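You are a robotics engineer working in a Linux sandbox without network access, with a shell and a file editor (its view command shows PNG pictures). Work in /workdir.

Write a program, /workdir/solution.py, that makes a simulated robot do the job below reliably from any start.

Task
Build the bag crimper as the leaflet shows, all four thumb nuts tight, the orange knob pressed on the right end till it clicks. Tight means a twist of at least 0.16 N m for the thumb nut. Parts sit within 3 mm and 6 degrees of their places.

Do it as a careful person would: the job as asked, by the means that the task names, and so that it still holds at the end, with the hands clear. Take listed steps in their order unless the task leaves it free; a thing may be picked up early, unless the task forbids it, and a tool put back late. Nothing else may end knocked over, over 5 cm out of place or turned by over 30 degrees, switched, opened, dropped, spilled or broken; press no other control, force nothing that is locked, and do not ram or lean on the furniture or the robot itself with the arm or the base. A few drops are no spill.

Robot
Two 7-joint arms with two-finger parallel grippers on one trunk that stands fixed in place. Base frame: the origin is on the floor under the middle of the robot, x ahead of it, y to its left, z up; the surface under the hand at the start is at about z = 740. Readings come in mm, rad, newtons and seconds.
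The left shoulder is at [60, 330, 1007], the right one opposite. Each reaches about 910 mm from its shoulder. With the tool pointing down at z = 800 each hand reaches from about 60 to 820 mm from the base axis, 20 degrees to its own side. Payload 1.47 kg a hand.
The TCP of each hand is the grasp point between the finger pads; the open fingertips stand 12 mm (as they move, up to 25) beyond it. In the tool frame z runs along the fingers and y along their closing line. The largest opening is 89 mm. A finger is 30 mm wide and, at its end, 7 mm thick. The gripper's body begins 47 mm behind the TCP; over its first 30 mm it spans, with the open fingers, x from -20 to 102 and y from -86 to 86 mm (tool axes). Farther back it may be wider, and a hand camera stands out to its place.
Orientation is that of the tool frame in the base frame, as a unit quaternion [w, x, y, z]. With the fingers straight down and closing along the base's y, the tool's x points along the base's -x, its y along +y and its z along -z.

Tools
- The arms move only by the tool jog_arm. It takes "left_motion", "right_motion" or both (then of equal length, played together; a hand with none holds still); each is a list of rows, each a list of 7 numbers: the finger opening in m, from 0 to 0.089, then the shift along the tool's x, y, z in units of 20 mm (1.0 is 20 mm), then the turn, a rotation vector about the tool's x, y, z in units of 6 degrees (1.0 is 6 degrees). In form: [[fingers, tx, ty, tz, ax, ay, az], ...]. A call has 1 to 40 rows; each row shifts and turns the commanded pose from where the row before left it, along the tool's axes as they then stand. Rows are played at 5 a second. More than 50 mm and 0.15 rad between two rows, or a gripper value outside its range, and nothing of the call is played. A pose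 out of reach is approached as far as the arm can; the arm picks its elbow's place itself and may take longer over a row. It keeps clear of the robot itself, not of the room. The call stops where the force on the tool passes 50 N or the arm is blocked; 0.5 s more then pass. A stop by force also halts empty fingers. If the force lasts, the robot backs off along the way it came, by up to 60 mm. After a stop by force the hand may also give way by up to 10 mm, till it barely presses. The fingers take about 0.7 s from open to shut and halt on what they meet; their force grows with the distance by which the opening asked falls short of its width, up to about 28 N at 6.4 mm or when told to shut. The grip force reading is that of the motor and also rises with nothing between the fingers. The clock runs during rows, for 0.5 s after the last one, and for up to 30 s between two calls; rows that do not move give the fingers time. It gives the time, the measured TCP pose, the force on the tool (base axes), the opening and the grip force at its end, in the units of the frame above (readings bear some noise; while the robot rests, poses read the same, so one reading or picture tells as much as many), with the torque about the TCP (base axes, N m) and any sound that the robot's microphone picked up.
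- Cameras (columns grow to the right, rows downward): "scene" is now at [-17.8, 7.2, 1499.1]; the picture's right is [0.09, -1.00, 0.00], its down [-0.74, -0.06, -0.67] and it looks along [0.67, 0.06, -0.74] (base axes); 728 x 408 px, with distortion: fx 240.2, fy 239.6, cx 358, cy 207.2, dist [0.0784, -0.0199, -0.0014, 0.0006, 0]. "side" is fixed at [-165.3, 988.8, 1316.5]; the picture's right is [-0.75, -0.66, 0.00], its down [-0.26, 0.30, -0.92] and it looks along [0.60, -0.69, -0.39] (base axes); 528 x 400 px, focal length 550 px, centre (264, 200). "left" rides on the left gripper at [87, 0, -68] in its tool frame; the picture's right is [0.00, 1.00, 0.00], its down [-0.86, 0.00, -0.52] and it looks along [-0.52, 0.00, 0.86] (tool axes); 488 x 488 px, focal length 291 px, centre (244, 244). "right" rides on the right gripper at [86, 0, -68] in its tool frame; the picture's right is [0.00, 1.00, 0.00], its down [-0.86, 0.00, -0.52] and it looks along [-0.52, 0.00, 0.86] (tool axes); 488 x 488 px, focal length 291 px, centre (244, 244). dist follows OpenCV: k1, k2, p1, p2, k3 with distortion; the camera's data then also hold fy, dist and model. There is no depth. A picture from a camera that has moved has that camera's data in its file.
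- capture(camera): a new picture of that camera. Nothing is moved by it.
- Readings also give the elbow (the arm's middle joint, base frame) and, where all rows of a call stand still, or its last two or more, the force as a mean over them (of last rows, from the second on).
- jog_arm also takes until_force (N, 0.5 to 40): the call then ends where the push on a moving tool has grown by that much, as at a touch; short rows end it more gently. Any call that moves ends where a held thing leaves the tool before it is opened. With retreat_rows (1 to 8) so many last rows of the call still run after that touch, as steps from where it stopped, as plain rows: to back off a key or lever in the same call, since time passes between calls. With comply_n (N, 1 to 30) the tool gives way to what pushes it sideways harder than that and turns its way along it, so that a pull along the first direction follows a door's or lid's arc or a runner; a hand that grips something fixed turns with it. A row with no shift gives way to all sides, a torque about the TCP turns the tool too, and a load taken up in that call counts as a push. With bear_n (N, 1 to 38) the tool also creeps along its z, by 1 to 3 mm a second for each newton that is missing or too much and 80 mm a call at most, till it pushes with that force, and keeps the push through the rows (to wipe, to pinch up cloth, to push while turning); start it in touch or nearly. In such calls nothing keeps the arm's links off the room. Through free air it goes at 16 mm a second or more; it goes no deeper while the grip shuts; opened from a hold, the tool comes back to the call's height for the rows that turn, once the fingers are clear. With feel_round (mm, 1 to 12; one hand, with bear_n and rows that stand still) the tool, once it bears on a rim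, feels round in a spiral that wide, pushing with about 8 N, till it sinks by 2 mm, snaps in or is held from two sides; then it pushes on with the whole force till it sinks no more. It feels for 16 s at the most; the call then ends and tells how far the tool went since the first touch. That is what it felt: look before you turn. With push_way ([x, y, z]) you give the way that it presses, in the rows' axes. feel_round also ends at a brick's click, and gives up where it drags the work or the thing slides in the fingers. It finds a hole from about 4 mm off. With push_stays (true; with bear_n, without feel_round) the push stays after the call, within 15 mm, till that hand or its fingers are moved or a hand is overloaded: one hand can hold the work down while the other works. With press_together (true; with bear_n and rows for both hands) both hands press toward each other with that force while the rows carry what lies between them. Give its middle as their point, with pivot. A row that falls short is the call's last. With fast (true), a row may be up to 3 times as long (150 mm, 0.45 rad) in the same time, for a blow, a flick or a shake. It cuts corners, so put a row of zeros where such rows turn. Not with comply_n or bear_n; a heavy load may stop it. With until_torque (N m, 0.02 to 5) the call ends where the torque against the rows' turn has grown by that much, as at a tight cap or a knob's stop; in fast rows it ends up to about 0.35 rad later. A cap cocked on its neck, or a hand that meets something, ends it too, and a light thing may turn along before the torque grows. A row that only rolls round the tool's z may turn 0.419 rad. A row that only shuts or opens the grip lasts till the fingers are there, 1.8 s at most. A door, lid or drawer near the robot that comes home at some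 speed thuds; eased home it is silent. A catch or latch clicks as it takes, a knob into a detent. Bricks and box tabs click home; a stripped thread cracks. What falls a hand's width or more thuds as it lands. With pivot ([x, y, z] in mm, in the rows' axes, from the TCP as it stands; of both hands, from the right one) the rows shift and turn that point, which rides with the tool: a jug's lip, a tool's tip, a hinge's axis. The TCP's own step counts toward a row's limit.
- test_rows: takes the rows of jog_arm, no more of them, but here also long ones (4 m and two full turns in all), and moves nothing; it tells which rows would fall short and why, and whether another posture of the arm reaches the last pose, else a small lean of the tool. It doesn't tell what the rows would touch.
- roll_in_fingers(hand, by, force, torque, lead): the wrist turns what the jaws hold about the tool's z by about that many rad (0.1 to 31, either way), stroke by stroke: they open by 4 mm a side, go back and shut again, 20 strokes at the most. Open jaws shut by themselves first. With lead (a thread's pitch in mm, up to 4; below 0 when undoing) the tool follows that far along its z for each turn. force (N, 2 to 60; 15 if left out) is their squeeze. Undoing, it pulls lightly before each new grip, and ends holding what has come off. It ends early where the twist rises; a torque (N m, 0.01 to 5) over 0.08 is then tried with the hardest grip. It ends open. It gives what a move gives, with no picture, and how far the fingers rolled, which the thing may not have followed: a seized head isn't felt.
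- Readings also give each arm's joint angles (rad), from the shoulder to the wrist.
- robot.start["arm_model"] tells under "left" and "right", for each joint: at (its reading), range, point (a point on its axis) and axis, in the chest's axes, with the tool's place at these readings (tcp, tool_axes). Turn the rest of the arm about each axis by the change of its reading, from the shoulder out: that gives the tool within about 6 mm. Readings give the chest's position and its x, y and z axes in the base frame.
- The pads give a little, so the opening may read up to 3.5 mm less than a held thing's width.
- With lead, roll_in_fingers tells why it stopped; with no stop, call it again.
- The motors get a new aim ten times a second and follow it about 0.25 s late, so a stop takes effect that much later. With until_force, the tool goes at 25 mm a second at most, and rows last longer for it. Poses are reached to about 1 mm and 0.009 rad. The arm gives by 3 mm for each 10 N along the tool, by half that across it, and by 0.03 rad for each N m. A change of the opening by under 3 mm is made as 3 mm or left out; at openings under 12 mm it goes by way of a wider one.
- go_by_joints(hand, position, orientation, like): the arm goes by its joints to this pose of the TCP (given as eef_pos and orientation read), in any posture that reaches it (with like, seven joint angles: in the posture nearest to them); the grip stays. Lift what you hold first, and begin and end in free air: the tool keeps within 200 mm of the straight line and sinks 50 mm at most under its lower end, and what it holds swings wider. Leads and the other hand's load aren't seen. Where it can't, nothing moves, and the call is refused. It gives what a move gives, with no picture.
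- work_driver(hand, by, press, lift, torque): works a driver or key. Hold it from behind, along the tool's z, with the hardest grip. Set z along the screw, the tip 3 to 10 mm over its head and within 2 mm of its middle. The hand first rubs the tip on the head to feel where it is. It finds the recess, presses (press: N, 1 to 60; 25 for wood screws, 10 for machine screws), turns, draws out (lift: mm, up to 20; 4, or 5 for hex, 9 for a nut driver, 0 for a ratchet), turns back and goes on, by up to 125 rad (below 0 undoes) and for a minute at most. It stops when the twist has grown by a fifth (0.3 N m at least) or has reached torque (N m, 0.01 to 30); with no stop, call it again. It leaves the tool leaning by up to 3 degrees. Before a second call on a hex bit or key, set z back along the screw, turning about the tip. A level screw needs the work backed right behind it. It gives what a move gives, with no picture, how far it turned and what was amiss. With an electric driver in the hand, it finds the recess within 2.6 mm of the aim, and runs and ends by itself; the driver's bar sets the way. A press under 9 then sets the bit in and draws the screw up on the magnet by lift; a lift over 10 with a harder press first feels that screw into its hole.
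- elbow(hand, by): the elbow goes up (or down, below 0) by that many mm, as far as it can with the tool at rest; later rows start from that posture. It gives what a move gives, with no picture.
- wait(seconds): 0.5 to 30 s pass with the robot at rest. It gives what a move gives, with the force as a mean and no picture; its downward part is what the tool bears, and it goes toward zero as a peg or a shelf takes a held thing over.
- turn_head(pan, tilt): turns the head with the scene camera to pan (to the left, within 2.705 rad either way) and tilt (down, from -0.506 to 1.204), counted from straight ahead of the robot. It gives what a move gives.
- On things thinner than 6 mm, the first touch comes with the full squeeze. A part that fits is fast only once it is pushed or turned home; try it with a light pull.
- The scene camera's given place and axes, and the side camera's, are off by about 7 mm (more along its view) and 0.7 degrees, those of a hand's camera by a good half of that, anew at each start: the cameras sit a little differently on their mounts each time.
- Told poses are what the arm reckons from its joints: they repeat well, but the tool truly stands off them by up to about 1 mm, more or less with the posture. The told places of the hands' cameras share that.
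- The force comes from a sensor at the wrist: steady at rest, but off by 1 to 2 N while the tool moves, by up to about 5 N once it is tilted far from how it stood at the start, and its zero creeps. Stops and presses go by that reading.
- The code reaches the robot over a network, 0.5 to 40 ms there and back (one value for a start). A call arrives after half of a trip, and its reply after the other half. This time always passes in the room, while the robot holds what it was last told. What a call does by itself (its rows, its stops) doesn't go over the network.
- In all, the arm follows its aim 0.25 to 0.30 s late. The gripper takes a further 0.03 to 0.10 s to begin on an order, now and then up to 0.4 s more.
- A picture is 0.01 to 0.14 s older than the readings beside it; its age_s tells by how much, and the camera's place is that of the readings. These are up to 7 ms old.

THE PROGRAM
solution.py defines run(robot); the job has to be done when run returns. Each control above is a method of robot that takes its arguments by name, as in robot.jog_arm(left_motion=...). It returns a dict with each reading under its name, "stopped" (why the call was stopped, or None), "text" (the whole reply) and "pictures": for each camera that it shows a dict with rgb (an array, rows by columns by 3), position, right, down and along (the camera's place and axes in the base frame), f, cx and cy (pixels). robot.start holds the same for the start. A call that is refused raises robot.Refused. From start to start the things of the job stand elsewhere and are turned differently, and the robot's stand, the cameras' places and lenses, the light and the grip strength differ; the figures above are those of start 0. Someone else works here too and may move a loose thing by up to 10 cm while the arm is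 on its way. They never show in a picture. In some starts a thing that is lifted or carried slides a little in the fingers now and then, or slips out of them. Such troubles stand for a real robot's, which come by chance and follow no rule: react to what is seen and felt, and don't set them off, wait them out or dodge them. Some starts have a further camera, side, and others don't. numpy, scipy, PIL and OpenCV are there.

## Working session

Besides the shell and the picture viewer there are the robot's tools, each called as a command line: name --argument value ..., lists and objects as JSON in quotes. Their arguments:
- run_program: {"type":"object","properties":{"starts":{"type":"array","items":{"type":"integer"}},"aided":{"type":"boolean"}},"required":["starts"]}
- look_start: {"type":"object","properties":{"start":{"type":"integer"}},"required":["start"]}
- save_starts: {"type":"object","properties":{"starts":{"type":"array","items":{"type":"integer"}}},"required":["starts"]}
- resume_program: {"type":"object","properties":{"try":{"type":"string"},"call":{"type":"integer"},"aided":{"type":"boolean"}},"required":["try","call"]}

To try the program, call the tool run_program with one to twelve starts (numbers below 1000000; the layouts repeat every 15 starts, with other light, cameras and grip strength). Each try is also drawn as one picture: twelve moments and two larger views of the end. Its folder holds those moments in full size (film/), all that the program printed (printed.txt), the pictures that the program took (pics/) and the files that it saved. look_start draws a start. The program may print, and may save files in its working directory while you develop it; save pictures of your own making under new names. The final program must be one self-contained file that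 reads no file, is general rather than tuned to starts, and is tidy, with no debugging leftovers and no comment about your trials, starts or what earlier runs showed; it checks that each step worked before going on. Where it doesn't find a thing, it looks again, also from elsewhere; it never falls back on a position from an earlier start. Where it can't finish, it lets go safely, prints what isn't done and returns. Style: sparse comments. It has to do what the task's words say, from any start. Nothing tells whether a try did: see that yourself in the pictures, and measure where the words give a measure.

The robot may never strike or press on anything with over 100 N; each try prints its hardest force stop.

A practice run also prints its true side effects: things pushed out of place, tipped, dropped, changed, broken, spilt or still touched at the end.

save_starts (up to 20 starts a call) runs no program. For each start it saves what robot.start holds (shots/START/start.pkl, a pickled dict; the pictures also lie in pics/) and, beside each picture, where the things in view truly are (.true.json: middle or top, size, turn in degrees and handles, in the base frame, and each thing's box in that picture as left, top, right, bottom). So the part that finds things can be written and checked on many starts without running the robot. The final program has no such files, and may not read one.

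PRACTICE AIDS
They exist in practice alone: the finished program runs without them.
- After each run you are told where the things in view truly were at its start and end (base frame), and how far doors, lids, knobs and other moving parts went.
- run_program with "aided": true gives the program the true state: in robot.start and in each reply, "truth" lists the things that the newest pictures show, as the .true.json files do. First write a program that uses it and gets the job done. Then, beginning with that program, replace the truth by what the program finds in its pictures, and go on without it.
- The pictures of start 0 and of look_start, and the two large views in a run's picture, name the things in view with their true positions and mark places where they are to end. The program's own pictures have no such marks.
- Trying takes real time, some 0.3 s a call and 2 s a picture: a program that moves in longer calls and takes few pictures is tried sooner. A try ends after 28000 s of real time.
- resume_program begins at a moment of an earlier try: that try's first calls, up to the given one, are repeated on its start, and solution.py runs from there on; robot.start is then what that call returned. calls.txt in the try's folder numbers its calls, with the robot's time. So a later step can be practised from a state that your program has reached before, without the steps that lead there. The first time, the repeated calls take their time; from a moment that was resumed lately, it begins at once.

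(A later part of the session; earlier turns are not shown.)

```bash
cd /workdir; cat > tools_sheet.py <<'E'
import pickle, numpy as np, cv2, sys
ims=[]
for s in range(15):
    d=pickle.load(open(f'shots/{s}/start.pkl','rb'))
    im=d['pictures']['scene']['rgb'][90:290,200:560]
    im=cv2.resize(im,None,fx=1.6,fy=1.6,interpolation=cv2.INTER_CUBIC)
    cv2.putText(im,str(s),(5,25),0,0.8,(255,0,0),2)
    ims.append(im)
    print(s,list(d['pictures']),d['left_eef_pos'],d['right_eef_pos'],d['head pan, tilt'],d['chest position'], d['pictures']['left']['f'], d['pictures']['right']['f'],d['pictures']['scene']['f'], d['pictures']['left']['rgb'].shape, [k for k in d['pictures']['left']])
rows=[np.hstack(ims[i:i+3]) for i in range(0,15,3)]
cv2.imwrite('pics/sheet.png',np.vstack(rows)[:,:,::-1])
E
python3 tools_sheet.py
python3 - <<'E'
import json
for s in range(15):
    seen={}
    for c in ['scene','left','right','side']:
        try: t=json.load(open(f'/workdir/shots/{s}/pics/000_{c}.true.json'))
        except: continue
        for th in t['things']:
            seen[(th['name'],tuple(th['centre']))]=th
    print('---',s)
    for k,th in seen.items(): print('  ',th['name'],th['centre'],th['size'],th['yaw'],th['tilt'],th['foot_top_z'], {a:b for a,b in th.items() if a not in ('name','centre','size','yaw','tilt','foot_top_z','box')} or '')
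E
```

```text
0 ['scene', 'right', 'left', 'side'] [404.7, 225.0, 1069.7] [439.8, -145.2, 999.0] [0.086, 0.833] [0.0, -0.0, 1007.0] 291.0 291.0 240.2 (488, 488, 3) ['position', 'right', 'down', 'along', 'f', 'cx', 'cy', 'age_s', 'rgb']
1 ['scene', 'right', 'left', 'side'] [437.1, 151.9, 1004.0] [430.8, -170.8, 1049.1] [-0.073, 0.909] [0.2, -0.1, 1007.1] 291.0 291.0 260.3 (488, 488, 3) ['position', 'right', 'down', 'along', 'f', 'cx', 'cy', 'age_s', 'rgb']
2 ['scene', 'right', 'left', 'side'] [432.7, 163.8, 1052.7] [490.6, -239.5, 1005.5] [-0.168, 0.918] [-0.1, -0.1, 1006.9] 291.0 291.0 329.2 (488, 488, 3) ['position', 'right', 'down', 'along', 'f', 'cx', 'cy', 'age_s', 'rgb']
3 ['scene', 'right', 'left', 'side'] [423.6, 186.0, 1012.4] [577.5, -329.8, 1008.6] [-0.033, 0.911] [0.0, -0.0, 1006.9] 291.0 291.0 310.6 (488, 488, 3) ['position', 'right', 'down', 'along', 'f', 'cx', 'cy', 'age_s', 'rgb']
4 ['scene', 'right', 'left', 'side'] [415.8, 203.4, 1088.4] [424.5, -184.3, 1058.1] [0.03, 0.855] [-0.2, 0.1, 1007.0] 291.0 291.0 263.7 (488, 488, 3) ['position', 'right', 'down', 'along', 'f', 'cx', 'cy', 'age_s', 'rgb']
5 ['scene', 'right', 'left', 'side'] [469.7, 254.3, 988.8] [380.6, -93.2, 1091.0] [0.007, 0.881] [-0.2, -0.1, 1007.1] 291.0 291.0 245.2 (488, 488, 3) ['position', 'right', 'down', 'along', 'f', 'cx', 'cy', 'age_s', 'rgb']
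6 ['scene', 'right', 'left', 'side'] [429.2, 172.9, 1011.2] [574.0, -313.2, 1025.3] [0.024, 0.88] [-0.1, 0.1, 1007.0] 291.0 291.0 249.9 (488, 488, 3) ['position', 'right', 'down', 'along', 'f', 'cx', 'cy', 'age_s', 'rgb']
7 ['scene', 'right', 'left', 'side'] [417.4, 200.3, 1029.0] [430.4, -170.5, 1071.3] [0.079, 0.941] [-0.0, -0.0, 1007.0] 291.0 291.0 243.8 (488, 488, 3) ['position', 'right', 'down', 'along', 'f', 'cx', 'cy', 'age_s', 'rgb']
8 ['scene', 'right', 'left', 'side'] [419.0, 196.3, 1051.7] [384.7, -73.4, 1075.3] [-0.072, 0.908] [-0.1, -0.1, 1006.9] 291.0 291.0 289.3 (488, 488, 3) ['position', 'right', 'down', 'along', 'f', 'cx', 'cy', 'age_s', 'rgb']
9 ['scene', 'right', 'left', 'side'] [409.0, 335.6, 1062.6] [382.9, -81.4, 1085.2] [0.024, 0.941] [-0.2, -0.0, 1007.0] 291.0 291.0 318.4 (488, 488, 3) ['position', 'right', 'down', 'along', 'f', 'cx', 'cy', 'age_s', 'rgb']
10 ['scene', 'right', 'left', 'side'] [457.0, 73.2, 984.0] [380.4, -264.3, 1071.6] [-0.295, 0.908] [0.0, -0.0, 1007.1] 291.0 291.0 333.3 (488, 488, 3) ['position', 'right', 'down', 'along', 'f', 'cx', 'cy', 'age_s', 'rgb']
11 ['scene', 'right', 'left', 'side'] [417.0, 201.7, 1059.5] [506.7, -189.3, 986.3] [-0.035, 0.911] [0.1, 0.0, 1007.0] 291.0 291.0 253.1 (488, 488, 3) ['position', 'right', 'down', 'along', 'f', 'cx', 'cy', 'age_s', 'rgb']
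12 ['scene', 'right', 'left', 'side'] [430.9, 170.0, 1039.9] [424.4, -182.5, 1079.6] [-0.033, 0.862] [0.1, 0.1, 1007.0] 291.0 291.0 242.7 (488, 488, 3) ['position', 'right', 'down', 'along', 'f', 'cx', 'cy', 'age_s', 'rgb']
13 ['scene', 'right', 'left', 'side'] [429.0, 173.4, 1018.3] [424.7, -184.1, 1009.6] [-0.183, 0.925] [0.1, 0.1, 1006.8] 291.0 291.0 315.9 (488, 488, 3) ['position', 'right', 'down', 'along', 'f', 'cx', 'cy', 'age_s', 'rgb']
14 ['scene', 'right', 'left', 'side'] [442.8, 135.3, 985.6] [426.1, -244.1, 1007.2] [-0.199, 0.93] [-0.2, 0.2, 1007.1] 291.0 291.0 328.0 (488, 488, 3) ['position', 'right', 'down', 'along', 'f', 'cx', 'cy', 'age_s', 'rgb']
--- 0
   crimper base [685.0, -80.0, 810.0] [220.0, 150.0, 140.0] -98.0 0 [740.0, 880.0] 
   feed block [549.0, -2.0, 762.0] [140.0, 40.0, 44.0] -98.0 0 [740.0, 784.0] 
   lower bearing [470.0, 409.0, 755.0] [18.0, 76.0, 30.0] -165.0 0 [740.0, 770.0] 
   lower bearing [857.0, 167.0, 755.0] [18.0, 76.0, 30.0] 85.0 0 [740.0, 770.0] 
   double bearing [735.0, 111.0, 755.0] [18.0, 76.0, 30.0] 21.0 0 [740.0, 770.0] 
   double bearing [556.0, 231.0, 755.0] [18.0, 76.0, 30.0] -116.0 0 [740.0, 770.0] 
   bearing cover [546.0, 424.0, 749.0] [18.0, 76.0, 18.0] 37.0 0 [740.0, 758.0] 
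   bearing cover [652.0, 408.0, 749.0] [18.0, 76.0, 18.0] 2.0 0 [740.0, 758.0] 
   long axle roller [686.0, -281.0, 764.0] [29.0, 29.0, 220.0] -89.0 90 [749.0, 778.0] 
   pink roller [699.0, -343.0, 764.0] [29.0, 29.0, 196.0] -89.0 90 [749.0, 778.0] 
   spring sleeve [490.0, 306.0, 750.0] [18.0, 18.0, 20.0] 78.0 0 [740.0, 760.0] 
   spring sleeve [647.0, 97.0, 750.0] [18.0, 18.0, 20.0] 158.0 0 [740.0, 760.0] 
   spring sleeve [680.0, 147.0, 750.0] [18.0, 18.0, 20.0] -114.0 0 [740.0, 760.0] 
   spring sleeve [505.0, 107.0, 750.0] [18.0, 18.0, 20.0] -149.0 0 [740.0, 760.0] 
   crimper bridge [857.0, -489.0, 747.0] [194.0, 80.0, 14.0] -13.0 0 [740.0, 754.0] 
   thumb nut [630.0, 191.0, 748.0] [28.0, 28.0, 16.0] -11.0 0 [740.0, 756.0] 
--- 1
   crimper base [680.0, -117.0, 810.0] [220.0, 150.0, 140.0] -78.0 0 [740.0, 880.0] 
   feed block [509.0, -83.0, 762.0] [140.0, 40.0, 44.0] -83.0 0 [740.0, 784.0] 
   lower bearing [404.0, -94.0, 755.0] [18.0, 76.0, 30.0] -134.0 0 [740.0, 770.0] 
   lower bearing [883.0, 234.0, 755.0] [18.0, 76.0, 30.0] 3.0 0 [740.0, 770.0] 
   double bearing [694.0, 139.0, 755.0] [18.0, 76.0, 30.0] -41.0 0 [740.0, 770.0] 
   double bearing [559.0, 112.0, 755.0] [18.0, 76.0, 30.0] 10.0 0 [740.0, 770.0] 
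   bearing cover [497.0, 356.0, 749.0] [18.0, 76.0, 18.0] -81.0 0 [740.0, 758.0] 
   bearing cover [331.0, 138.0, 749.0] [18.0, 76.0, 18.0] 62.0 0 [740.0, 758.0] 
   long axle roller [596.0, -307.0, 764.0] [29.0, 29.0, 220.0] -89.0 90 [749.0, 778.0] 
   pink roller [609.0, -369.0, 764.0] [29.0, 29.0, 196.0] -89.0 90 [749.0, 778.0] 
   spring sleeve [432.0, -3.0, 750.0] [18.0, 18.0, 20.0] 127.0 0 [740.0, 760.0] 
   spring sleeve [560.0, 222.0, 750.0] [18.0, 18.0, 20.0] -140.0 0 [740.0, 760.0] 
   spring sleeve [476.0, 218.0, 750.0] [18.0, 18.0, 20.0] -17.0 0 [740.0, 760.0] 
   spring sleeve [565.0, 350.0, 750.0] [18.0, 18.0, 20.0] -98.0 0 [740.0, 760.0] 
   crimper bridge [611.0, -553.0, 747.0] [194.0, 80.0, 14.0] 2.0 0 [740.0, 754.0] 
   thumb nut [616.0, 185.0, 748.0] [28.0, 28.0, 16.0] -54.0 0 [740.0, 756.0] 
--- 2
   crimper base [735.0, -137.0, 810.0] [220.0, 150.0, 140.0] -86.0 0 [740.0, 880.0] 
   feed block [543.0, -217.0, 762.0] [140.0, 40.0, 44.0] 166.0 0 [740.0, 784.0] 
   lower bearing [420.0, -93.0, 755.0] [18.0, 76.0, 30.0] 126.0 0 [740.0, 770.0] 
   lower bearing [428.0, 180.0, 755.0] [18.0, 76.0, 30.0] 67.0 0 [740.0, 770.0] 
   double bearing [592.0, -4.0, 755.0] [18.0, 76.0, 30.0] 68.0 0 [740.0, 770.0] 
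   double bearing [377.0, 35.0, 755.0] [18.0, 76.0, 30.0] -68.0 0 [740.0, 770.0] 
   bearing cover [684.0, 115.0, 749.0] [18.0, 76.0, 18.0] -123.0 0 [740.0, 758.0] 
   bearing cover [590.0, 311.0, 749.0] [18.0, 76.0, 18.0] -56.0 0 [740.0, 758.0] 
   long axle roller [696.0, -303.0, 764.0] [29.0, 29.0, 220.0] -79.0 90 [749.0, 778.0] 
   pink roller [719.0, -362.0, 764.0] [29.0, 29.0, 196.0] -79.0 90 [749.0, 778.0] 
   spring sleeve [798.0, 56.0, 750.0] [18.0, 18.0, 20.0] 113.0 0 [740.0, 760.0] 
   spring sleeve [526.0, -64.0, 750.0] [18.0, 18.0, 20.0] -69.0 0 [740.0, 760.0] 
   spring sleeve [691.0, 36.0, 750.0] [18.0, 18.0, 20.0] -33.0 0 [740.0, 760.0] 
   spring sleeve [721.0, 300.0, 750.0] [18.0, 18.0, 20.0] 16.0 0 [740.0, 760.0] 
   crimper bridge [665.0, -566.0, 747.0] [194.0, 80.0, 14.0] 55.0 0 [740.0, 754.0] 
   thumb nut [588.0, 149.0, 748.0] [28.0, 28.0, 16.0] -121.0 0 [740.0, 756.0] 
--- 3
   crimper base [663.0, -195.0, 810.0] [220.0, 150.0, 140.0] -100.0 0 [740.0, 880.0] 
   feed block [400.0, -324.0, 762.0] [140.0, 40.0, 44.0] -19.0 0 [740.0, 784.0] 
   lower bearing [741.0, -11.0, 755.0] [18.0, 76.0, 30.0] 156.0 0 [740.0, 770.0] 
   lower bearing [415.0, 79.0, 755.0] [18.0, 76.0, 30.0] -113.0 0 [740.0, 770.0] 
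   double bearing [563.0, 346.0, 755.0] [18.0, 76.0, 30.0] 99.0 0 [740.0, 770.0] 
   double bearing [670.0, 292.0, 755.0] [18.0, 76.0, 30.0] -157.0 0 [740.0, 770.0] 
   bearing cover [362.0, 209.0, 749.0] [18.0, 76.0, 18.0] -86.0 0 [740.0, 758.0] 
   bearing cover [776.0, 197.0, 749.0] [18.0, 76.0, 18.0] 171.0 0 [740.0, 758.0] 
   long axle roller [615.0, -360.0, 764.0] [29.0, 29.0, 220.0] -90.0 90 [749.0, 778.0] 
   pink roller [627.0, -422.0, 764.0] [29.0, 29.0, 196.0] -90.0 90 [749.0, 778.0] 
   spring sleeve [539.0, 187.0, 750.0] [18.0, 18.0, 20.0] -168.0 0 [740.0, 760.0] 
   spring sleeve [422.0, 17.0, 750.0] [18.0, 18.0, 20.0] -95.0 0 [740.0, 760.0] 
   spring sleeve [736.0, 93.0, 750.0] [18.0, 18.0, 20.0] -104.0 0 [740.0, 760.0] 
   spring sleeve [384.0, 171.0, 750.0] [18.0, 18.0, 20.0] 174.0 0 [740.0, 760.0] 
   crimper bridge [731.0, -567.0, 747.0] [194.0, 80.0, 14.0] -101.0 0 [740.0, 754.0] 
   thumb nut [634.0, 124.0, 748.0] [28.0, 28.0, 16.0] -63.0 0 [740.0, 756.0] 
--- 4
   crimper base [699.0, -116.0, 810.0] [220.0, 150.0, 140.0] -96.0 0 [740.0, 880.0] 
   feed block [509.0, -224.0, 762.0] [140.0, 40.0, 44.0] -122.0 0 [740.0, 784.0] 
   lower bearing [442.0, 319.0, 755.0] [18.0, 76.0, 30.0] 53.0 0 [740.0, 770.0] 
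   lower bearing [914.0, 173.0, 755.0] [18.0, 76.0, 30.0] -3.0 0 [740.0, 770.0] 
   double bearing [666.0, 356.0, 755.0] [18.0, 76.0, 30.0] 70.0 0 [740.0, 770.0] 
   double bearing [704.0, 74.0, 755.0] [18.0, 76.0, 30.0] -128.0 0 [740.0, 770.0] 
   bearing cover [611.0, 140.0, 749.0] [18.0, 76.0, 18.0] 159.0 0 [740.0, 758.0] 
   bearing cover [783.0, 56.0, 749.0] [18.0, 76.0, 18.0] 33.0 0 [740.0, 758.0] 
   long axle roller [703.0, -296.0, 764.0] [29.0, 29.0, 220.0] -89.0 90 [749.0, 778.0] 
   pink roller [716.0, -358.0, 764.0] [29.0, 29.0, 196.0] -89.0 90 [749.0, 778.0] 
   spring sleeve [427.0, -49.0, 750.0] [18.0, 18.0, 20.0] -179.0 0 [740.0, 760.0] 
   spring sleeve [510.0, 343.0, 750.0] [18.0, 18.0, 20.0] 86.0 0 [740.0, 760.0] 
   spring sleeve [756.0, 196.0, 750.0] [18.0, 18.0, 20.0] 131.0 0 [740.0, 760.0] 
   spring sleeve [534.0, 11.0, 750.0] [18.0, 18.0, 20.0] -122.0 0 [740.0, 760.0] 
   crimper bridge [708.0, -580.0, 747.0] [194.0, 80.0, 14.0] 53.0 0 [740.0, 754.0] 
   thumb nut [606.0, 247.0, 748.0] [28.0, 28.0, 16.0] 118.0 0 [740.0, 756.0] 
--- 5
   crimper base [689.0, -55.0, 810.0] [220.0, 150.0, 140.0] -92.0 0 [740.0, 880.0] 
   feed block [545.0, -44.0, 762.0] [140.0, 40.0, 44.0] 71.0 0 [740.0, 784.0] 
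   lower bearing [682.0, 179.0, 755.0] [18.0, 76.0, 30.0] -159.0 0 [740.0, 770.0] 
   lower bearing [580.0, 138.0, 755.0] [18.0, 76.0, 30.0] 102.0 0 [740.0, 770.0] 
   double bearing [431.0, -70.0, 755.0] [18.0, 76.0, 30.0] -80.0 0 [740.0, 770.0] 
   double bearing [789.0, 491.0, 755.0] [18.0, 76.0, 30.0] -76.0 0 [740.0, 770.0] 
   bearing cover [563.0, 258.0, 749.0] [18.0, 76.0, 18.0] -171.0 0 [740.0, 758.0] 
   bearing cover [719.0, 423.0, 749.0] [18.0, 76.0, 18.0] 179.0 0 [740.0, 758.0] 
   long axle roller [670.0, -230.0, 764.0] [29.0, 29.0, 220.0] -88.0 90 [749.0, 778.0] 
   pink roller [684.0, -292.0, 764.0] [29.0, 29.0, 196.0] -88.0 90 [749.0, 778.0] 
   spring sleeve [366.0, 400.0, 750.0] [18.0, 18.0, 20.0] 79.0 0 [740.0, 760.0] 
   spring sleeve [747.0, 227.0, 750.0] [18.0, 18.0, 20.0] -38.0 0 [740.0, 760.0] 
   spring sleeve [599.0, 498.0, 750.0] [18.0, 18.0, 20.0] 50.0 0 [740.0, 760.0] 
   spring sleeve [644.0, 251.0, 750.0] [18.0, 18.0, 20.0] 41.0 0 [740.0, 760.0] 
   crimper bridge [903.0, -373.0, 747.0] [194.0, 80.0, 14.0] 19.0 0 [740.0, 754.0] 
   thumb nut [711.0, 330.0, 748.0] [28.0, 28.0, 16.0] 55.0 0 [740.0, 756.0] 
--- 6
   crimper base [682.0, -126.0, 810.0] [220.0, 150.0, 140.0] -91.0 0 [740.0, 880.0] 
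   feed block [531.0, -157.0, 762.0] [140.0, 40.0, 44.0] 100.0 0 [740.0, 784.0] 
   lower bearing [562.0, 20.0, 755.0] [18.0, 76.0, 30.0] 148.0 0 [740.0, 770.0] 
   lower bearing [697.0, 156.0, 755.0] [18.0, 76.0, 30.0] -14.0 0 [740.0, 770.0] 
   double bearing [708.0, 51.0, 755.0] [18.0, 76.0, 30.0] 50.0 0 [740.0, 770.0] 
   double bearing [610.0, 106.0, 755.0] [18.0, 76.0, 30.0] -80.0 0 [740.0, 770.0] 
   bearing cover [589.0, 410.0, 749.0] [18.0, 76.0, 18.0] 172.0 0 [740.0, 758.0] 
   bearing cover [373.0, 255.0, 749.0] [18.0, 76.0, 18.0] 114.0 0 [740.0, 758.0] 
   long axle roller [610.0, -305.0, 764.0] [29.0, 29.0, 220.0] -80.0 90 [749.0, 778.0] 
   pink roller [632.0, -364.0, 764.0] [29.0, 29.0, 196.0] -80.0 90 [749.0, 778.0] 
   spring sleeve [470.0, 227.0, 750.0] [18.0, 18.0, 20.0] -75.0 0 [740.0, 760.0] 
   spring sleeve [636.0, 29.0, 750.0] [18.0, 18.0, 20.0] 114.0 0 [740.0, 760.0] 
   spring sleeve [501.0, -22.0, 750.0] [18.0, 18.0, 20.0] -17.0 0 [740.0, 760.0] 
   spring sleeve [552.0, 203.0, 750.0] [18.0, 18.0, 20.0] 6.0 0 [740.0, 760.0] 
   crimper bridge [655.0, -530.0, 747.0] [194.0, 80.0, 14.0] -106.0 0 [740.0, 754.0] 
   thumb nut [569.0, 255.0, 748.0] [28.0, 28.0, 16.0] -97.0 0 [740.0, 756.0] 
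--- 7
   crimper base [513.0, -125.0, 810.0] [220.0, 150.0, 140.0] 1.0 0 [740.0, 880.0] 
   feed block [438.0, -320.0, 762.0] [140.0, 40.0, 44.0] 71.0 0 [740.0, 784.0] 
   lower bearing [516.0, 34.0, 755.0] [18.0, 76.0, 30.0] 17.0 0 [740.0, 770.0] 
   lower bearing [683.0, -147.0, 755.0] [18.0, 76.0, 30.0] -43.0 0 [740.0, 770.0] 
   double bearing [595.0, 19.0, 755.0] [18.0, 76.0, 30.0] -15.0 0 [740.0, 770.0] 
   double bearing [647.0, 408.0, 755.0] [18.0, 76.0, 30.0] 117.0 0 [740.0, 770.0] 
   bearing cover [683.0, 76.0, 749.0] [18.0, 76.0, 18.0] -133.0 0 [740.0, 758.0] 
   bearing cover [518.0, 114.0, 749.0] [18.0, 76.0, 18.0] 74.0 0 [740.0, 758.0] 
   long axle roller [614.0, -288.0, 764.0] [29.0, 29.0, 220.0] -69.0 90 [749.0, 778.0] 
   pink roller [648.0, -341.0, 764.0] [29.0, 29.0, 196.0] -69.0 90 [749.0, 778.0] 
   spring sleeve [839.0, 84.0, 750.0] [18.0, 18.0, 20.0] 111.0 0 [740.0, 760.0] 
   spring sleeve [360.0, 168.0, 750.0] [18.0, 18.0, 20.0] -54.0 0 [740.0, 760.0] 
   spring sleeve [755.0, 179.0, 750.0] [18.0, 18.0, 20.0] -143.0 0 [740.0, 760.0] 
   spring sleeve [493.0, 277.0, 750.0] [18.0, 18.0, 20.0] 173.0 0 [740.0, 760.0] 
   crimper bridge [778.0, -500.0, 747.0] [194.0, 80.0, 14.0] -149.0 0 [740.0, 754.0] 
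   thumb nut [589.0, 206.0, 748.0] [28.0, 28.0, 16.0] 58.0 0 [740.0, 756.0] 
--- 8
   crimper base [694.0, -91.0, 810.0] [220.0, 150.0, 140.0] -89.0 0 [740.0, 880.0] 
   feed block [712.0, 146.0, 762.0] [140.0, 40.0, 44.0] -89.0 0 [740.0, 784.0] 
   lower bearing [577.0, 67.0, 755.0] [18.0, 76.0, 30.0] 69.0 0 [740.0, 770.0] 
   lower bearing [363.0, 207.0, 755.0] [18.0, 76.0, 30.0] -87.0 0 [740.0, 770.0] 
   double bearing [632.0, 245.0, 755.0] [18.0, 76.0, 30.0] 160.0 0 [740.0, 770.0] 
   double bearing [516.0, 409.0, 755.0] [18.0, 76.0, 30.0] -86.0 0 [740.0, 770.0] 
   bearing cover [860.0, 291.0, 749.0] [18.0, 76.0, 18.0] 97.0 0 [740.0, 758.0] 
   bearing cover [503.0, 136.0, 749.0] [18.0, 76.0, 18.0] 178.0 0 [740.0, 758.0] 
   long axle roller [671.0, -264.0, 764.0] [29.0, 29.0, 220.0] -78.0 90 [749.0, 778.0] 
   pink roller [696.0, -322.0, 764.0] [29.0, 29.0, 196.0] -78.0 90 [749.0, 778.0] 
   spring sleeve [821.0, 183.0, 750.0] [18.0, 18.0, 20.0] -119.0 0 [740.0, 760.0] 
   spring sleeve [797.0, 329.0, 750.0] [18.0, 18.0, 20.0] 83.0 0 [740.0, 760.0] 
   spring sleeve [500.0, 337.0, 750.0] [18.0, 18.0, 20.0] -11.0 0 [740.0, 760.0] 
   spring sleeve [695.0, 422.0, 750.0] [18.0, 18.0, 20.0] -58.0 0 [740.0, 760.0] 
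   crimper bridge [763.0, -489.0, 747.0] [194.0, 80.0, 14.0] -168.0 0 [740.0, 754.0] 
   thumb nut [740.0, 304.0, 748.0] [28.0, 28.0, 16.0] -94.0 0 [740.0, 756.0] 
--- 9
   crimper base [626.0, -41.0, 810.0] [220.0, 150.0, 140.0] -82.0 0 [740.0, 880.0] 
   feed block [371.0, -272.0, 762.0] [140.0, 40.0, 44.0] -11.0 0 [740.0, 784.0] 
   lower bearing [428.0, -84.0, 755.0] [18.0, 76.0, 30.0] -80.0 0 [740.0, 770.0] 
   lower bearing [466.0, 106.0, 755.0] [18.0, 76.0, 30.0] -124.0 0 [740.0, 770.0] 
   double bearing [455.0, 295.0, 755.0] [18.0, 76.0, 30.0] 176.0 0 [740.0, 770.0] 
   double bearing [555.0, 132.0, 755.0] [18.0, 76.0, 30.0] -175.0 0 [740.0, 770.0] 
   bearing cover [538.0, 353.0, 749.0] [18.0, 76.0, 18.0] 110.0 0 [740.0, 758.0] 
   bearing cover [623.0, 426.0, 749.0] [18.0, 76.0, 18.0] -172.0 0 [740.0, 758.0] 
   long axle roller [636.0, -278.0, 764.0] [29.0, 29.0, 220.0] -97.0 90 [749.0, 778.0] 
   pink roller [640.0, -341.0, 764.0] [29.0, 29.0, 196.0] -97.0 90 [749.0, 778.0] 
   spring sleeve [448.0, 187.0, 750.0] [18.0, 18.0, 20.0] 91.0 0 [740.0, 760.0] 
   spring sleeve [410.0, -41.0, 750.0] [18.0, 18.0, 20.0] 96.0 0 [740.0, 760.0] 
   spring sleeve [492.0, 413.0, 750.0] [18.0, 18.0, 20.0] 40.0 0 [740.0, 760.0] 
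   spring sleeve [733.0, 431.0, 750.0] [18.0, 18.0, 20.0] -10.0 0 [740.0, 760.0] 
   crimper bridge [834.0, -492.0, 747.0] [194.0, 80.0, 14.0] 66.0 0 [740.0, 754.0] 
   thumb nut [656.0, 147.0, 748.0] [28.0, 28.0, 16.0] -119.0 0 [740.0, 756.0] 
--- 10
   crimper base [642.0, -245.0, 810.0] [220.0, 150.0, 140.0] -101.0 0 [740.0, 880.0] 
   feed block [545.0, 16.0, 762.0] [140.0, 40.0, 44.0] -108.0 0 [740.0, 784.0] 
   lower bearing [575.0, -90.0, 755.0] [18.0, 76.0, 30.0] -98.0 0 [740.0, 770.0] 
   lower bearing [409.0, -130.0, 755.0] [18.0, 76.0, 30.0] 50.0 0 [740.0, 770.0] 
   double bearing [587.0, 215.0, 755.0] [18.0, 76.0, 30.0] -163.0 0 [740.0, 770.0] 
   double bearing [807.0, 103.0, 755.0] [18.0, 76.0, 30.0] 82.0 0 [740.0, 770.0] 
   bearing cover [511.0, 195.0, 749.0] [18.0, 76.0, 18.0] 164.0 0 [740.0, 758.0] 
   bearing cover [894.0, 91.0, 749.0] [18.0, 76.0, 18.0] 176.0 0 [740.0, 758.0] 
   long axle roller [608.0, -419.0, 764.0] [29.0, 29.0, 220.0] -88.0 90 [749.0, 778.0] 
   pink roller [622.0, -481.0, 764.0] [29.0, 29.0, 196.0] -88.0 90 [749.0, 778.0] 
   spring sleeve [723.0, 155.0, 750.0] [18.0, 18.0, 20.0] -89.0 0 [740.0, 760.0] 
   spring sleeve [560.0, 130.0, 750.0] [18.0, 18.0, 20.0] 38.0 0 [740.0, 760.0] 
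   spring sleeve [409.0, -47.0, 750.0] [18.0, 18.0, 20.0] -126.0 0 [740.0, 760.0] 
   spring sleeve [633.0, -12.0, 750.0] [18.0, 18.0, 20.0] 107.0 0 [740.0, 760.0] 
   crimper bridge [606.0, -648.0, 747.0] [194.0, 80.0, 14.0] 37.0 0 [740.0, 754.0] 
   thumb nut [641.0, 103.0, 748.0] [28.0, 28.0, 16.0] -88.0 0 [740.0, 756.0] 
--- 11
   crimper base [636.0, -138.0, 810.0] [220.0, 150.0, 140.0] 84.0 0 [740.0, 880.0] 
   feed block [420.0, -97.0, 762.0] [140.0, 40.0, 44.0] -143.0 0 [740.0, 784.0] 
   lower bearing [440.0, -6.0, 755.0] [18.0, 76.0, 30.0] 98.0 0 [740.0, 770.0] 
   lower bearing [755.0, 12.0, 755.0] [18.0, 76.0, 30.0] 177.0 0 [740.0, 770.0] 
   double bearing [490.0, 328.0, 755.0] [18.0, 76.0, 30.0] 138.0 0 [740.0, 770.0] 
   double bearing [709.0, 301.0, 755.0] [18.0, 76.0, 30.0] 162.0 0 [740.0, 770.0] 
   bearing cover [586.0, 282.0, 749.0] [18.0, 76.0, 18.0] -129.0 0 [740.0, 758.0] 
   bearing cover [612.0, 148.0, 749.0] [18.0, 76.0, 18.0] 85.0 0 [740.0, 758.0] 
   long axle roller [601.0, -319.0, 764.0] [29.0, 29.0, 220.0] -104.0 90 [749.0, 778.0] 
   pink roller [599.0, -383.0, 764.0] [29.0, 29.0, 196.0] -104.0 90 [749.0, 778.0] 
   spring sleeve [393.0, 135.0, 750.0] [18.0, 18.0, 20.0] -144.0 0 [740.0, 760.0] 
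   spring sleeve [509.0, 240.0, 750.0] [18.0, 18.0, 20.0] -89.0 0 [740.0, 760.0] 
   spring sleeve [499.0, 108.0, 750.0] [18.0, 18.0, 20.0] 27.0 0 [740.0, 760.0] 
   spring sleeve [768.0, 224.0, 750.0] [18.0, 18.0, 20.0] -150.0 0 [740.0, 760.0] 
   crimper bridge [824.0, -510.0, 747.0] [194.0, 80.0, 14.0] 147.0 0 [740.0, 754.0] 
   thumb nut [708.0, 97.0, 748.0] [28.0, 28.0, 16.0] -56.0 0 [740.0, 756.0] 
--- 12
   crimper base [699.0, -117.0, 810.0] [220.0, 150.0, 140.0] -85.0 0 [740.0, 880.0] 
   feed block [461.0, -231.0, 762.0] [140.0, 40.0, 44.0] -19.0 0 [740.0, 784.0] 
   lower bearing [557.0, -66.0, 755.0] [18.0, 76.0, 30.0] 102.0 0 [740.0, 770.0] 
   lower bearing [547.0, -16.0, 755.0] [18.0, 76.0, 30.0] -100.0 0 [740.0, 770.0] 
   double bearing [474.0, -111.0, 755.0] [18.0, 76.0, 30.0] 164.0 0 [740.0, 770.0] 
   double bearing [857.0, 280.0, 755.0] [18.0, 76.0, 30.0] 38.0 0 [740.0, 770.0] 
   bearing cover [761.0, 95.0, 749.0] [18.0, 76.0, 18.0] 59.0 0 [740.0, 758.0] 
   bearing cover [474.0, 41.0, 749.0] [18.0, 76.0, 18.0] -70.0 0 [740.0, 758.0] 
   long axle roller [645.0, -355.0, 764.0] [29.0, 29.0, 220.0] -99.0 90 [749.0, 778.0] 
   pink roller [648.0, -418.0, 764.0] [29.0, 29.0, 196.0] -99.0 90 [749.0, 778.0] 
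   spring sleeve [612.0, 126.0, 750.0] [18.0, 18.0, 20.0] -155.0 0 [740.0, 760.0] 
   spring sleeve [398.0, 94.0, 750.0] [18.0, 18.0, 20.0] 109.0 0 [740.0, 760.0] 
   spring sleeve [457.0, 228.0, 750.0] [18.0, 18.0, 20.0] -125.0 0 [740.0, 760.0] 
   spring sleeve [578.0, 36.0, 750.0] [18.0, 18.0, 20.0] 53.0 0 [740.0, 760.0] 
   crimper bridge [875.0, -498.0, 747.0] [194.0, 80.0, 14.0] 164.0 0 [740.0, 754.0] 
   thumb nut [513.0, 179.0, 748.0] [28.0, 28.0, 16.0] -31.0 0 [740.0, 756.0] 
--- 13
   crimper base [652.0, -134.0, 810.0] [220.0, 150.0, 140.0] -97.0 0 [740.0, 880.0] 
   feed block [454.0, -46.0, 762.0] [140.0, 40.0, 44.0] 163.0 0 [740.0, 784.0] 
   lower bearing [380.0, 274.0, 755.0] [18.0, 76.0, 30.0] 2.0 0 [740.0, 770.0] 
   lower bearing [392.0, 74.0, 755.0] [18.0, 76.0, 30.0] -13.0 0 [740.0, 770.0] 
   double bearing [562.0, 76.0, 755.0] [18.0, 76.0, 30.0] -149.0 0 [740.0, 770.0] 
   double bearing [664.0, 128.0, 755.0] [18.0, 76.0, 30.0] 1.0 0 [740.0, 770.0] 
   bearing cover [836.0, 199.0, 749.0] [18.0, 76.0, 18.0] 94.0 0 [740.0, 758.0] 
   bearing cover [478.0, 145.0, 749.0] [18.0, 76.0, 18.0] -51.0 0 [740.0, 758.0] 
   long axle roller [640.0, -308.0, 764.0] [29.0, 29.0, 220.0] -98.0 90 [749.0, 778.0] 
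   pink roller [643.0, -371.0, 764.0] [29.0, 29.0, 196.0] -98.0 90 [749.0, 778.0] 
   spring sleeve [630.0, 15.0, 750.0] [18.0, 18.0, 20.0] -66.0 0 [740.0, 760.0] 
   spring sleeve [543.0, 197.0, 750.0] [18.0, 18.0, 20.0] 105.0 0 [740.0, 760.0] 
   spring sleeve [741.0, 121.0, 750.0] [18.0, 18.0, 20.0] -51.0 0 [740.0, 760.0] 
   spring sleeve [628.0, 373.0, 750.0] [18.0, 18.0, 20.0] -47.0 0 [740.0, 760.0] 
   crimper bridge [718.0, -569.0, 747.0] [194.0, 80.0, 14.0] -103.0 0 [740.0, 754.0] 
   thumb nut [588.0, 219.0, 748.0] [28.0, 28.0, 16.0] 23.0 0 [740.0, 756.0] 
--- 14
   crimper base [659.0, -206.0, 810.0] [220.0, 150.0, 140.0] -90.0 0 [740.0, 880.0] 
   feed block [507.0, -267.0, 762.0] [140.0, 40.0, 44.0] 96.0 0 [740.0, 784.0] 
   lower bearing [414.0, -318.0, 755.0] [18.0, 76.0, 30.0] 139.0 0 [740.0, 770.0] 
   lower bearing [795.0, 92.0, 755.0] [18.0, 76.0, 30.0] -169.0 0 [740.0, 770.0] 
   double bearing [564.0, 146.0, 755.0] [18.0, 76.0, 30.0] -119.0 0 [740.0, 770.0] 
   double bearing [765.0, -174.0, 755.0] [18.0, 76.0, 30.0] -1.0 0 [740.0, 770.0] 
   bearing cover [450.0, -148.0, 749.0] [18.0, 76.0, 18.0] -104.0 0 [740.0, 758.0] 
   bearing cover [300.0, -88.0, 749.0] [18.0, 76.0, 18.0] -61.0 0 [740.0, 758.0] 
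   long axle roller [562.0, -424.0, 764.0] [29.0, 29.0, 220.0] -71.0 90 [749.0, 778.0] 
   pink roller [594.0, -479.0, 764.0] [29.0, 29.0, 196.0] -71.0 90 [749.0, 778.0] 
   spring sleeve [530.0, -162.0, 750.0] [18.0, 18.0, 20.0] -133.0 0 [740.0, 760.0] 
   spring sleeve [656.0, -45.0, 750.0] [18.0, 18.0, 20.0] 21.0 0 [740.0, 760.0] 
   spring sleeve [488.0, -91.0, 750.0] [18.0, 18.0, 20.0] -2.0 0 [740.0, 760.0] 
   spring sleeve [597.0, 64.0, 750.0] [18.0, 18.0, 20.0] -67.0 0 [740.0, 760.0] 
   crimper bridge [709.0, -652.0, 747.0] [194.0, 80.0, 14.0] -98.0 0 [740.0, 754.0] 
   thumb nut [673.0, 48.0, 748.0] [28.0, 28.0, 16.0] -126.0 0 [740.0, 756.0] 
```

View /workdir/pics/sheet.png

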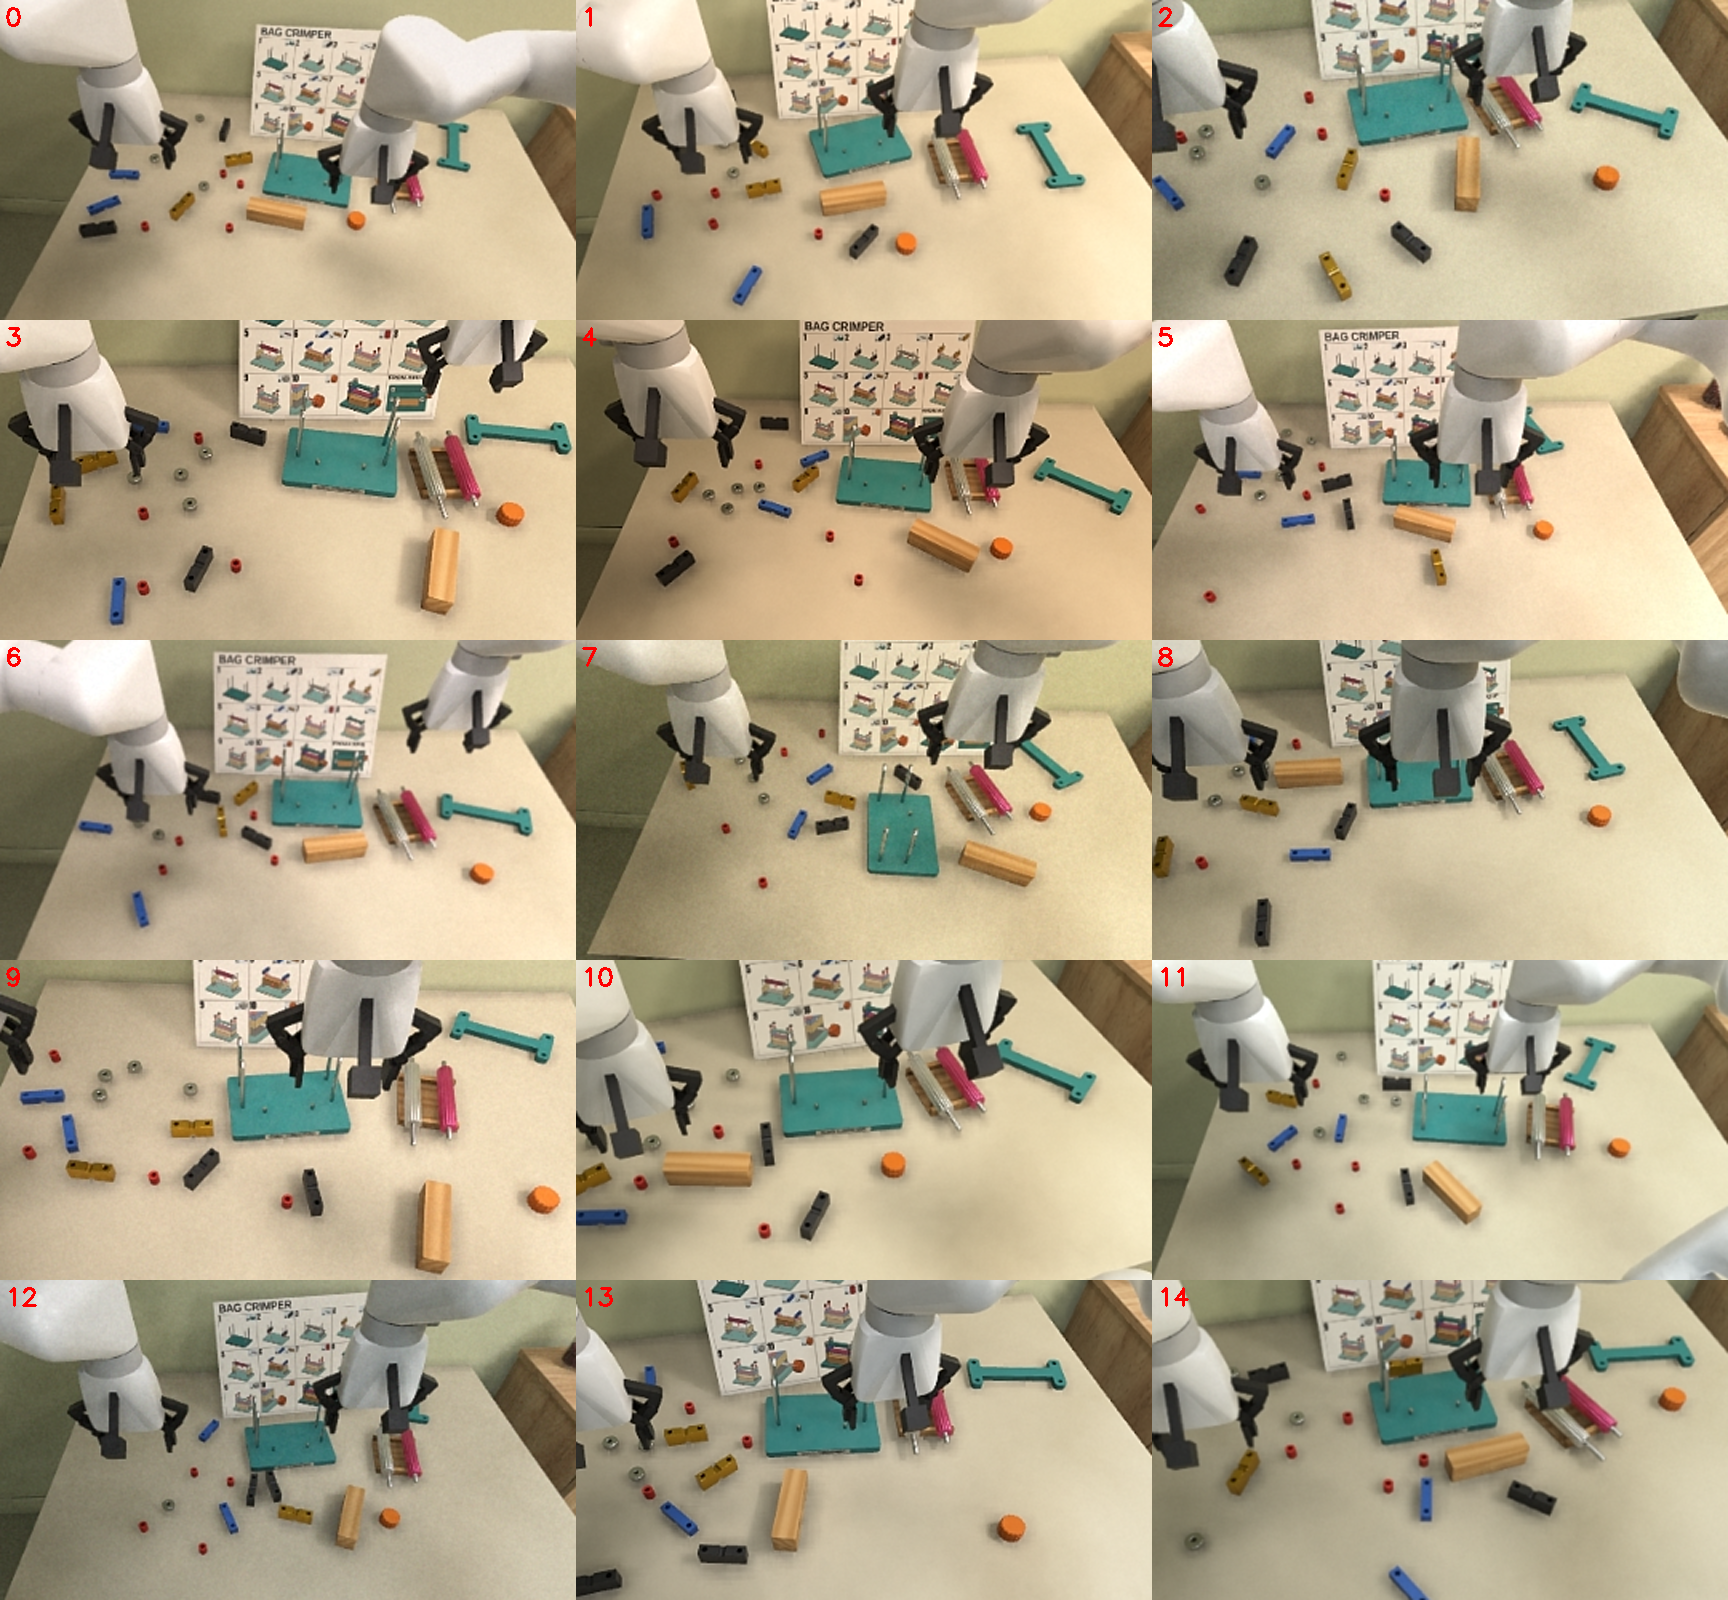

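```bash
cd /workdir; mkdir -p dev; cat > dev/lib0.py <<'E'
import numpy as np, cv2, pickle
from scipy.spatial.transform import Rotation as Rot
def q2R(q): return Rot.from_quat([q[1],q[2],q[3],q[0]]).as_matrix()
def R2q(R):
    x,y,z,w=Rot.from_matrix(R).as_quat(); return [float(w),float(x),float(y),float(z)]
DOWN=np.diag([-1.,1,-1])
def Rz(a): return Rot.from_euler('z',a,degrees=True).as_matrix()
def Ry(a): return Rot.from_euler('y',a,degrees=True).as_matrix()
def Rx(a): return Rot.from_euler('x',a,degrees=True).as_matrix()
class Bot:
    def __init__(s,robot):
        s.r=robot; s.last=robot.start; s.n=0
        s.g={h:min(89,robot.start[h+'_opening']) for h in('left','right')}
    def pose(s,h): return np.array(s.last[h+'_eef_pos'],float),q2R(s.last[h+'_orientation'])
    def rows(s,h,p,R,g,step=40,ang=0.13):
        p0,R0=s.pose(h); p=np.array(p,float)
        rv=Rot.from_matrix(R0.T@R).as_rotvec()
        n=max(1,int(np.ceil(max(np.linalg.norm(p-p0)/step,np.linalg.norm(rv)/ang))))
        out=[]
        for i in range(n):
            Ri=R0@Rot.from_rotvec(rv*i/n).as_matrix()
            out.append([g/1000,*(Ri.T@(p-p0)/n/20),*(rv/n/np.radians(6))])
        return [[float(v) for v in r] for r in out]
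    def move(s,h,p=None,R=None,g=None,step=40,**kw):
        p0,R0=s.pose(h)
        if p is None:p=p0
        if R is None:R=R0
        if g is not None: s.g[h]=g
        rows=s.rows(h,p,R,s.g[h],step)
        while rows:
            s.last=s.r.jog_arm(**{h+'_motion':rows[:40]},**kw); rows=rows[40:]
        p1,R1=s.pose(h)
        print('move',h,np.round(p,1),'err',np.round(p1-p,1),np.round(np.degrees(Rot.from_matrix(R1@R.T).as_rotvec()),2),'F',s.last[h+'_contact_force'],'open',s.last[h+'_opening'],s.last['stopped'],'t',s.last['t'])
        return s.last
    def cap(s,c,name=None):
        r=s.r.capture(camera=c); p=r['pictures'][c]
        if name: pickle.dump((p,{k:v for k,v in s.last.items() if k!='pictures'},r.get('truth')),open(name+'.pkl','wb'))
        return p
E
cat > dev/t1.py <<'E'
def run(robot):
    b=Bot(robot)
    r=b.move('right',[560,-100,1000],Ry(-30)@DOWN)
    print(r['text']); print(r.keys(), r['pictures'].keys())
    b.cap('right','a')
    b.move('right',[700,-60,1000],Ry(-35)@DOWN); b.cap('right','b')
    b.move('right',[780,-20,960],Ry(-35)@DOWN); b.cap('right','c')
    b.move('right',[780,-140,960],Ry(-35)@DOWN); b.cap('right','d')
    print(b.last['text'])
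E
cat dev/lib0.py dev/t1.py > solution.py
```

```text
(no output)
```

run_program --starts '[0]' --aided true

```text
start 0: the program ran to its end; ended at 6 s after 8 calls; force stops 0; side effects: none; picture: runs/002_start0/film.png
truly, at the start (base frame, mm): crimper base middle [685.0, -80.0, 810.0], turned -98.0 degrees; feed block middle [549.0, -2.0, 762.0], turned -98.0 degrees; lower bearing middle [470.0, 409.0, 755.0], turned -165.0 degrees; lower bearing middle [857.0, 167.0, 755.0], turned 85.0 degrees; double bearing middle [735.0, 111.0, 755.0], turned 21.0 degrees; double bearing middle [556.0, 231.0, 755.0], turned -116.0 degrees; bearing cover middle [546.0, 424.0, 749.0], turned 37.0 degrees; bearing cover middle [652.0, 408.0, 749.0], turned 2.0 degrees; long axle roller middle [686.0, -281.0, 764.0], turned -89.0 degrees; pink roller middle [699.0, -343.0, 764.0], turned -89.0 degrees; spring sleeve middle [490.0, 306.0, 750.0], turned 78.0 degrees; spring sleeve middle [647.0, 97.0, 750.0], turned 158.0 degrees; spring sleeve middle [680.0, 147.0, 750.0], turned -114.0 degrees; spring sleeve middle [505.0, 107.0, 750.0], turned -149.0 degrees; crimper bridge middle [857.0, -489.0, 747.0], turned -13.0 degrees; thumb nut middle [630.0, 191.0, 748.0], turned -11.0 degrees
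truly, at the end (base frame, mm): crimper base middle [685.0, -80.0, 810.0], turned -98.0 degrees; feed block middle [549.0, -2.0, 762.0], turned -98.0 degrees; lower bearing middle [470.0, 409.0, 755.0], turned -165.0 degrees; lower bearing middle [857.0, 167.0, 755.0], turned 85.0 degrees; double bearing middle [735.0, 111.0, 755.0], turned 21.0 degrees; double bearing middle [556.0, 231.0, 755.0], turned -116.0 degrees; bearing cover middle [546.0, 424.0, 749.0], turned 37.0 degrees; bearing cover middle [652.0, 408.0, 749.0], turned 2.0 degrees; long axle roller middle [686.0, -281.0, 764.0], turned -89.0 degrees; pink roller middle [699.0, -343.0, 764.0], turned -89.0 degrees; spring sleeve middle [490.0, 306.0, 750.0], turned 78.0 degrees; spring sleeve middle [647.0, 97.0, 750.0], turned 158.0 degrees; spring sleeve middle [680.0, 147.0, 750.0], turned -114.0 degrees; spring sleeve middle [505.0, 107.0, 750.0], turned -149.0 degrees; crimper bridge middle [857.0, -489.0, 747.0], turned -13.0 degrees; thumb nut middle [630.0, 191.0, 748.0], turned -11.0 degrees
e right [ 560 -100 1000] err [-0.6 -0.1  0.2] [-0.11  0.34 -0.03] F [-0.8, -0.1, -0.1] open 88.7 None t 1.6
t: 1.6
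left_eef_pos: [404.6, 225.0, 1069.7]
left_orientation: [0.0, 0.0, 1.0, 0.0]
left_contact_force: [0.2, 0.0, 0.1]
left_torque: [0.0, 0.03, 0.0]
left_opening: 88.7
left_grip_force: 0.0
left_joint angles: [1.318, -0.614, -0.75, 2.119, -0.405, 1.503, -2.447]
left_elbow: [59.9, 471.9, 1268.9]
right_eef_pos: [559.4, -100.1, 1000.2]
right_orientation: [0.256, 0.0, 0.967, -0.001]
right_contact_force: [-0.8, -0.1, -0.1]
right_torque: [0.02, -0.12, 0.01]
right_opening: 88.7
right_grip_force: 0.0
right_joint angles: [1.34, -0.051, -0.841, 2.152, -0.492, 0.613, -2.304]
right_elbow: [102.9, -319.1, 1301.2]
right joints allow a turn about the tool's z of: [5.236, -0.698]
chest position: [0.0, -0.0, 1007.0]
chest axes: [[1.0, 0.0, 0.0], [0.0, 1.0, 0.0], [0.0, 0.0, 1.0]]
head pan, tilt: [0.086, 0.833]
dict_keys(['stopped', 'text', 't', 'left_eef_pos', 'left_orientation', 'left_contact_force', 'left_torque', 'left_opening', 'left_grip_force', 'left_joint angles', 'left_elbow', 'right_eef_pos', 'right_orientation', 'right_contact_force', 'right_torque', 'right_opening', 'right_grip_force', 'right_joint angles', 'right_elbow', "right joints allow a turn about the tool's z of", 'chest position', 'chest axes', 'head pan, tilt', 'truth', 'pictures']) dict_keys([])
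move right [ 700  -60 1000] err [0.8 0.5 0.2] [ 0.14 -0.02 -0.07] F [-0.3, -0.2, 0.5] open 88.7 None t 2.9
move right [780 -20 960] err [-0.1 -0.3  0.2] [ 0.25 -0.06 -0.04] F [-0.4, -0.4, 0.1] open 88.7 None t 4.2
move right [ 780 -140  960] err [0.3 2.4 1.3] [-0.29 -0.17  0.15] F [0.1, -0.3, 0.0] open 88.7 None t 6.2
t: 6.2
left_eef_pos: [404.7, 225.0, 1069.7]
left_orientation: [0.0, 0.0, 1.0, 0.0]
left_contact_force: [0.3, 0.3, -0.2]
left_torque: [-0.04, 0.04, 0.01]
left_opening: 88.7
left_grip_force: 0.1
left_joint angles: [1.318, -0.614, -0.75, 2.119, -0.405, 1.503, -2.447]
left_elbow: [59.9, 472.1, 1269.0]
right_eef_pos: [780.3, -137.6, 961.3]
right_orientation: [0.302, -0.002, 0.953, -0.002]
right_contact_force: [0.1, -0.3, 0.0]
right_torque: [0.03, 0.01, 0.03]
right_opening: 88.7
right_grip_force: 0.0
right_joint angles: [0.628, 0.642, -0.44, 1.473, 0.12, 0.487, -2.889]
right_elbow: [246.0, -221.9, 1213.0]
right joints allow a turn about the tool's z of: [6.283, -0.698]
chest position: [0.0, -0.0, 1007.0]
chest axes: [[1.0, 0.0, 0.0], [0.0, 1.0, 0.0], [0.0, 0.0, 1.0]]
head pan, tilt: [0.086, 0.833]
```

```bash
cd /workdir; ls -R runs/002_start0 | head -60; cat runs/002_start0/calls.txt; python3 - <<'E'
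import pickle,cv2,numpy as np
ims=[]
for n in 'abcd':
    p,_,t=pickle.load(open(f'runs/002_start0/{n}.pkl','rb'))
    ims.append(cv2.resize(p['rgb'][::-1,::-1],None,fx=2,fy=2,interpolation=cv2.INTER_CUBIC))
cv2.imwrite('pics/v.png',np.vstack([np.hstack(ims[:2]),np.hstack(ims[2:])])[:,:,::-1])
E
```

```text
runs/002_start0:
a.pkl
b.pkl
c.pkl
calls.txt
d.pkl
film
film.png
pics
printed.txt
solution.py

runs/002_start0/film:
00_0s.png
01_0s.png
02_0s.png
03_6s.png
04_6s.png
05_6s.png
06_6s.png
07_6s.png
08_6s.png
09_6s.png
10_6s.png
11_6s.png

runs/002_start0/pics:
000_left.json
000_left.png
000_right.json
000_right.png
000_scene.json
000_scene.png
000_side.json
000_side.png
002_right.json
002_right.png
004_right.json
004_right.png
006_right.json
006_right.png
009_right.json
009_right.png
1 1.6 s jog_arm
2 1.6 s capture
3 2.9 s jog_arm
4 2.9 s capture
5 4.2 s jog_arm
6 4.2 s capture
7 6.2 s jog_arm
8 6.2 s capture
```

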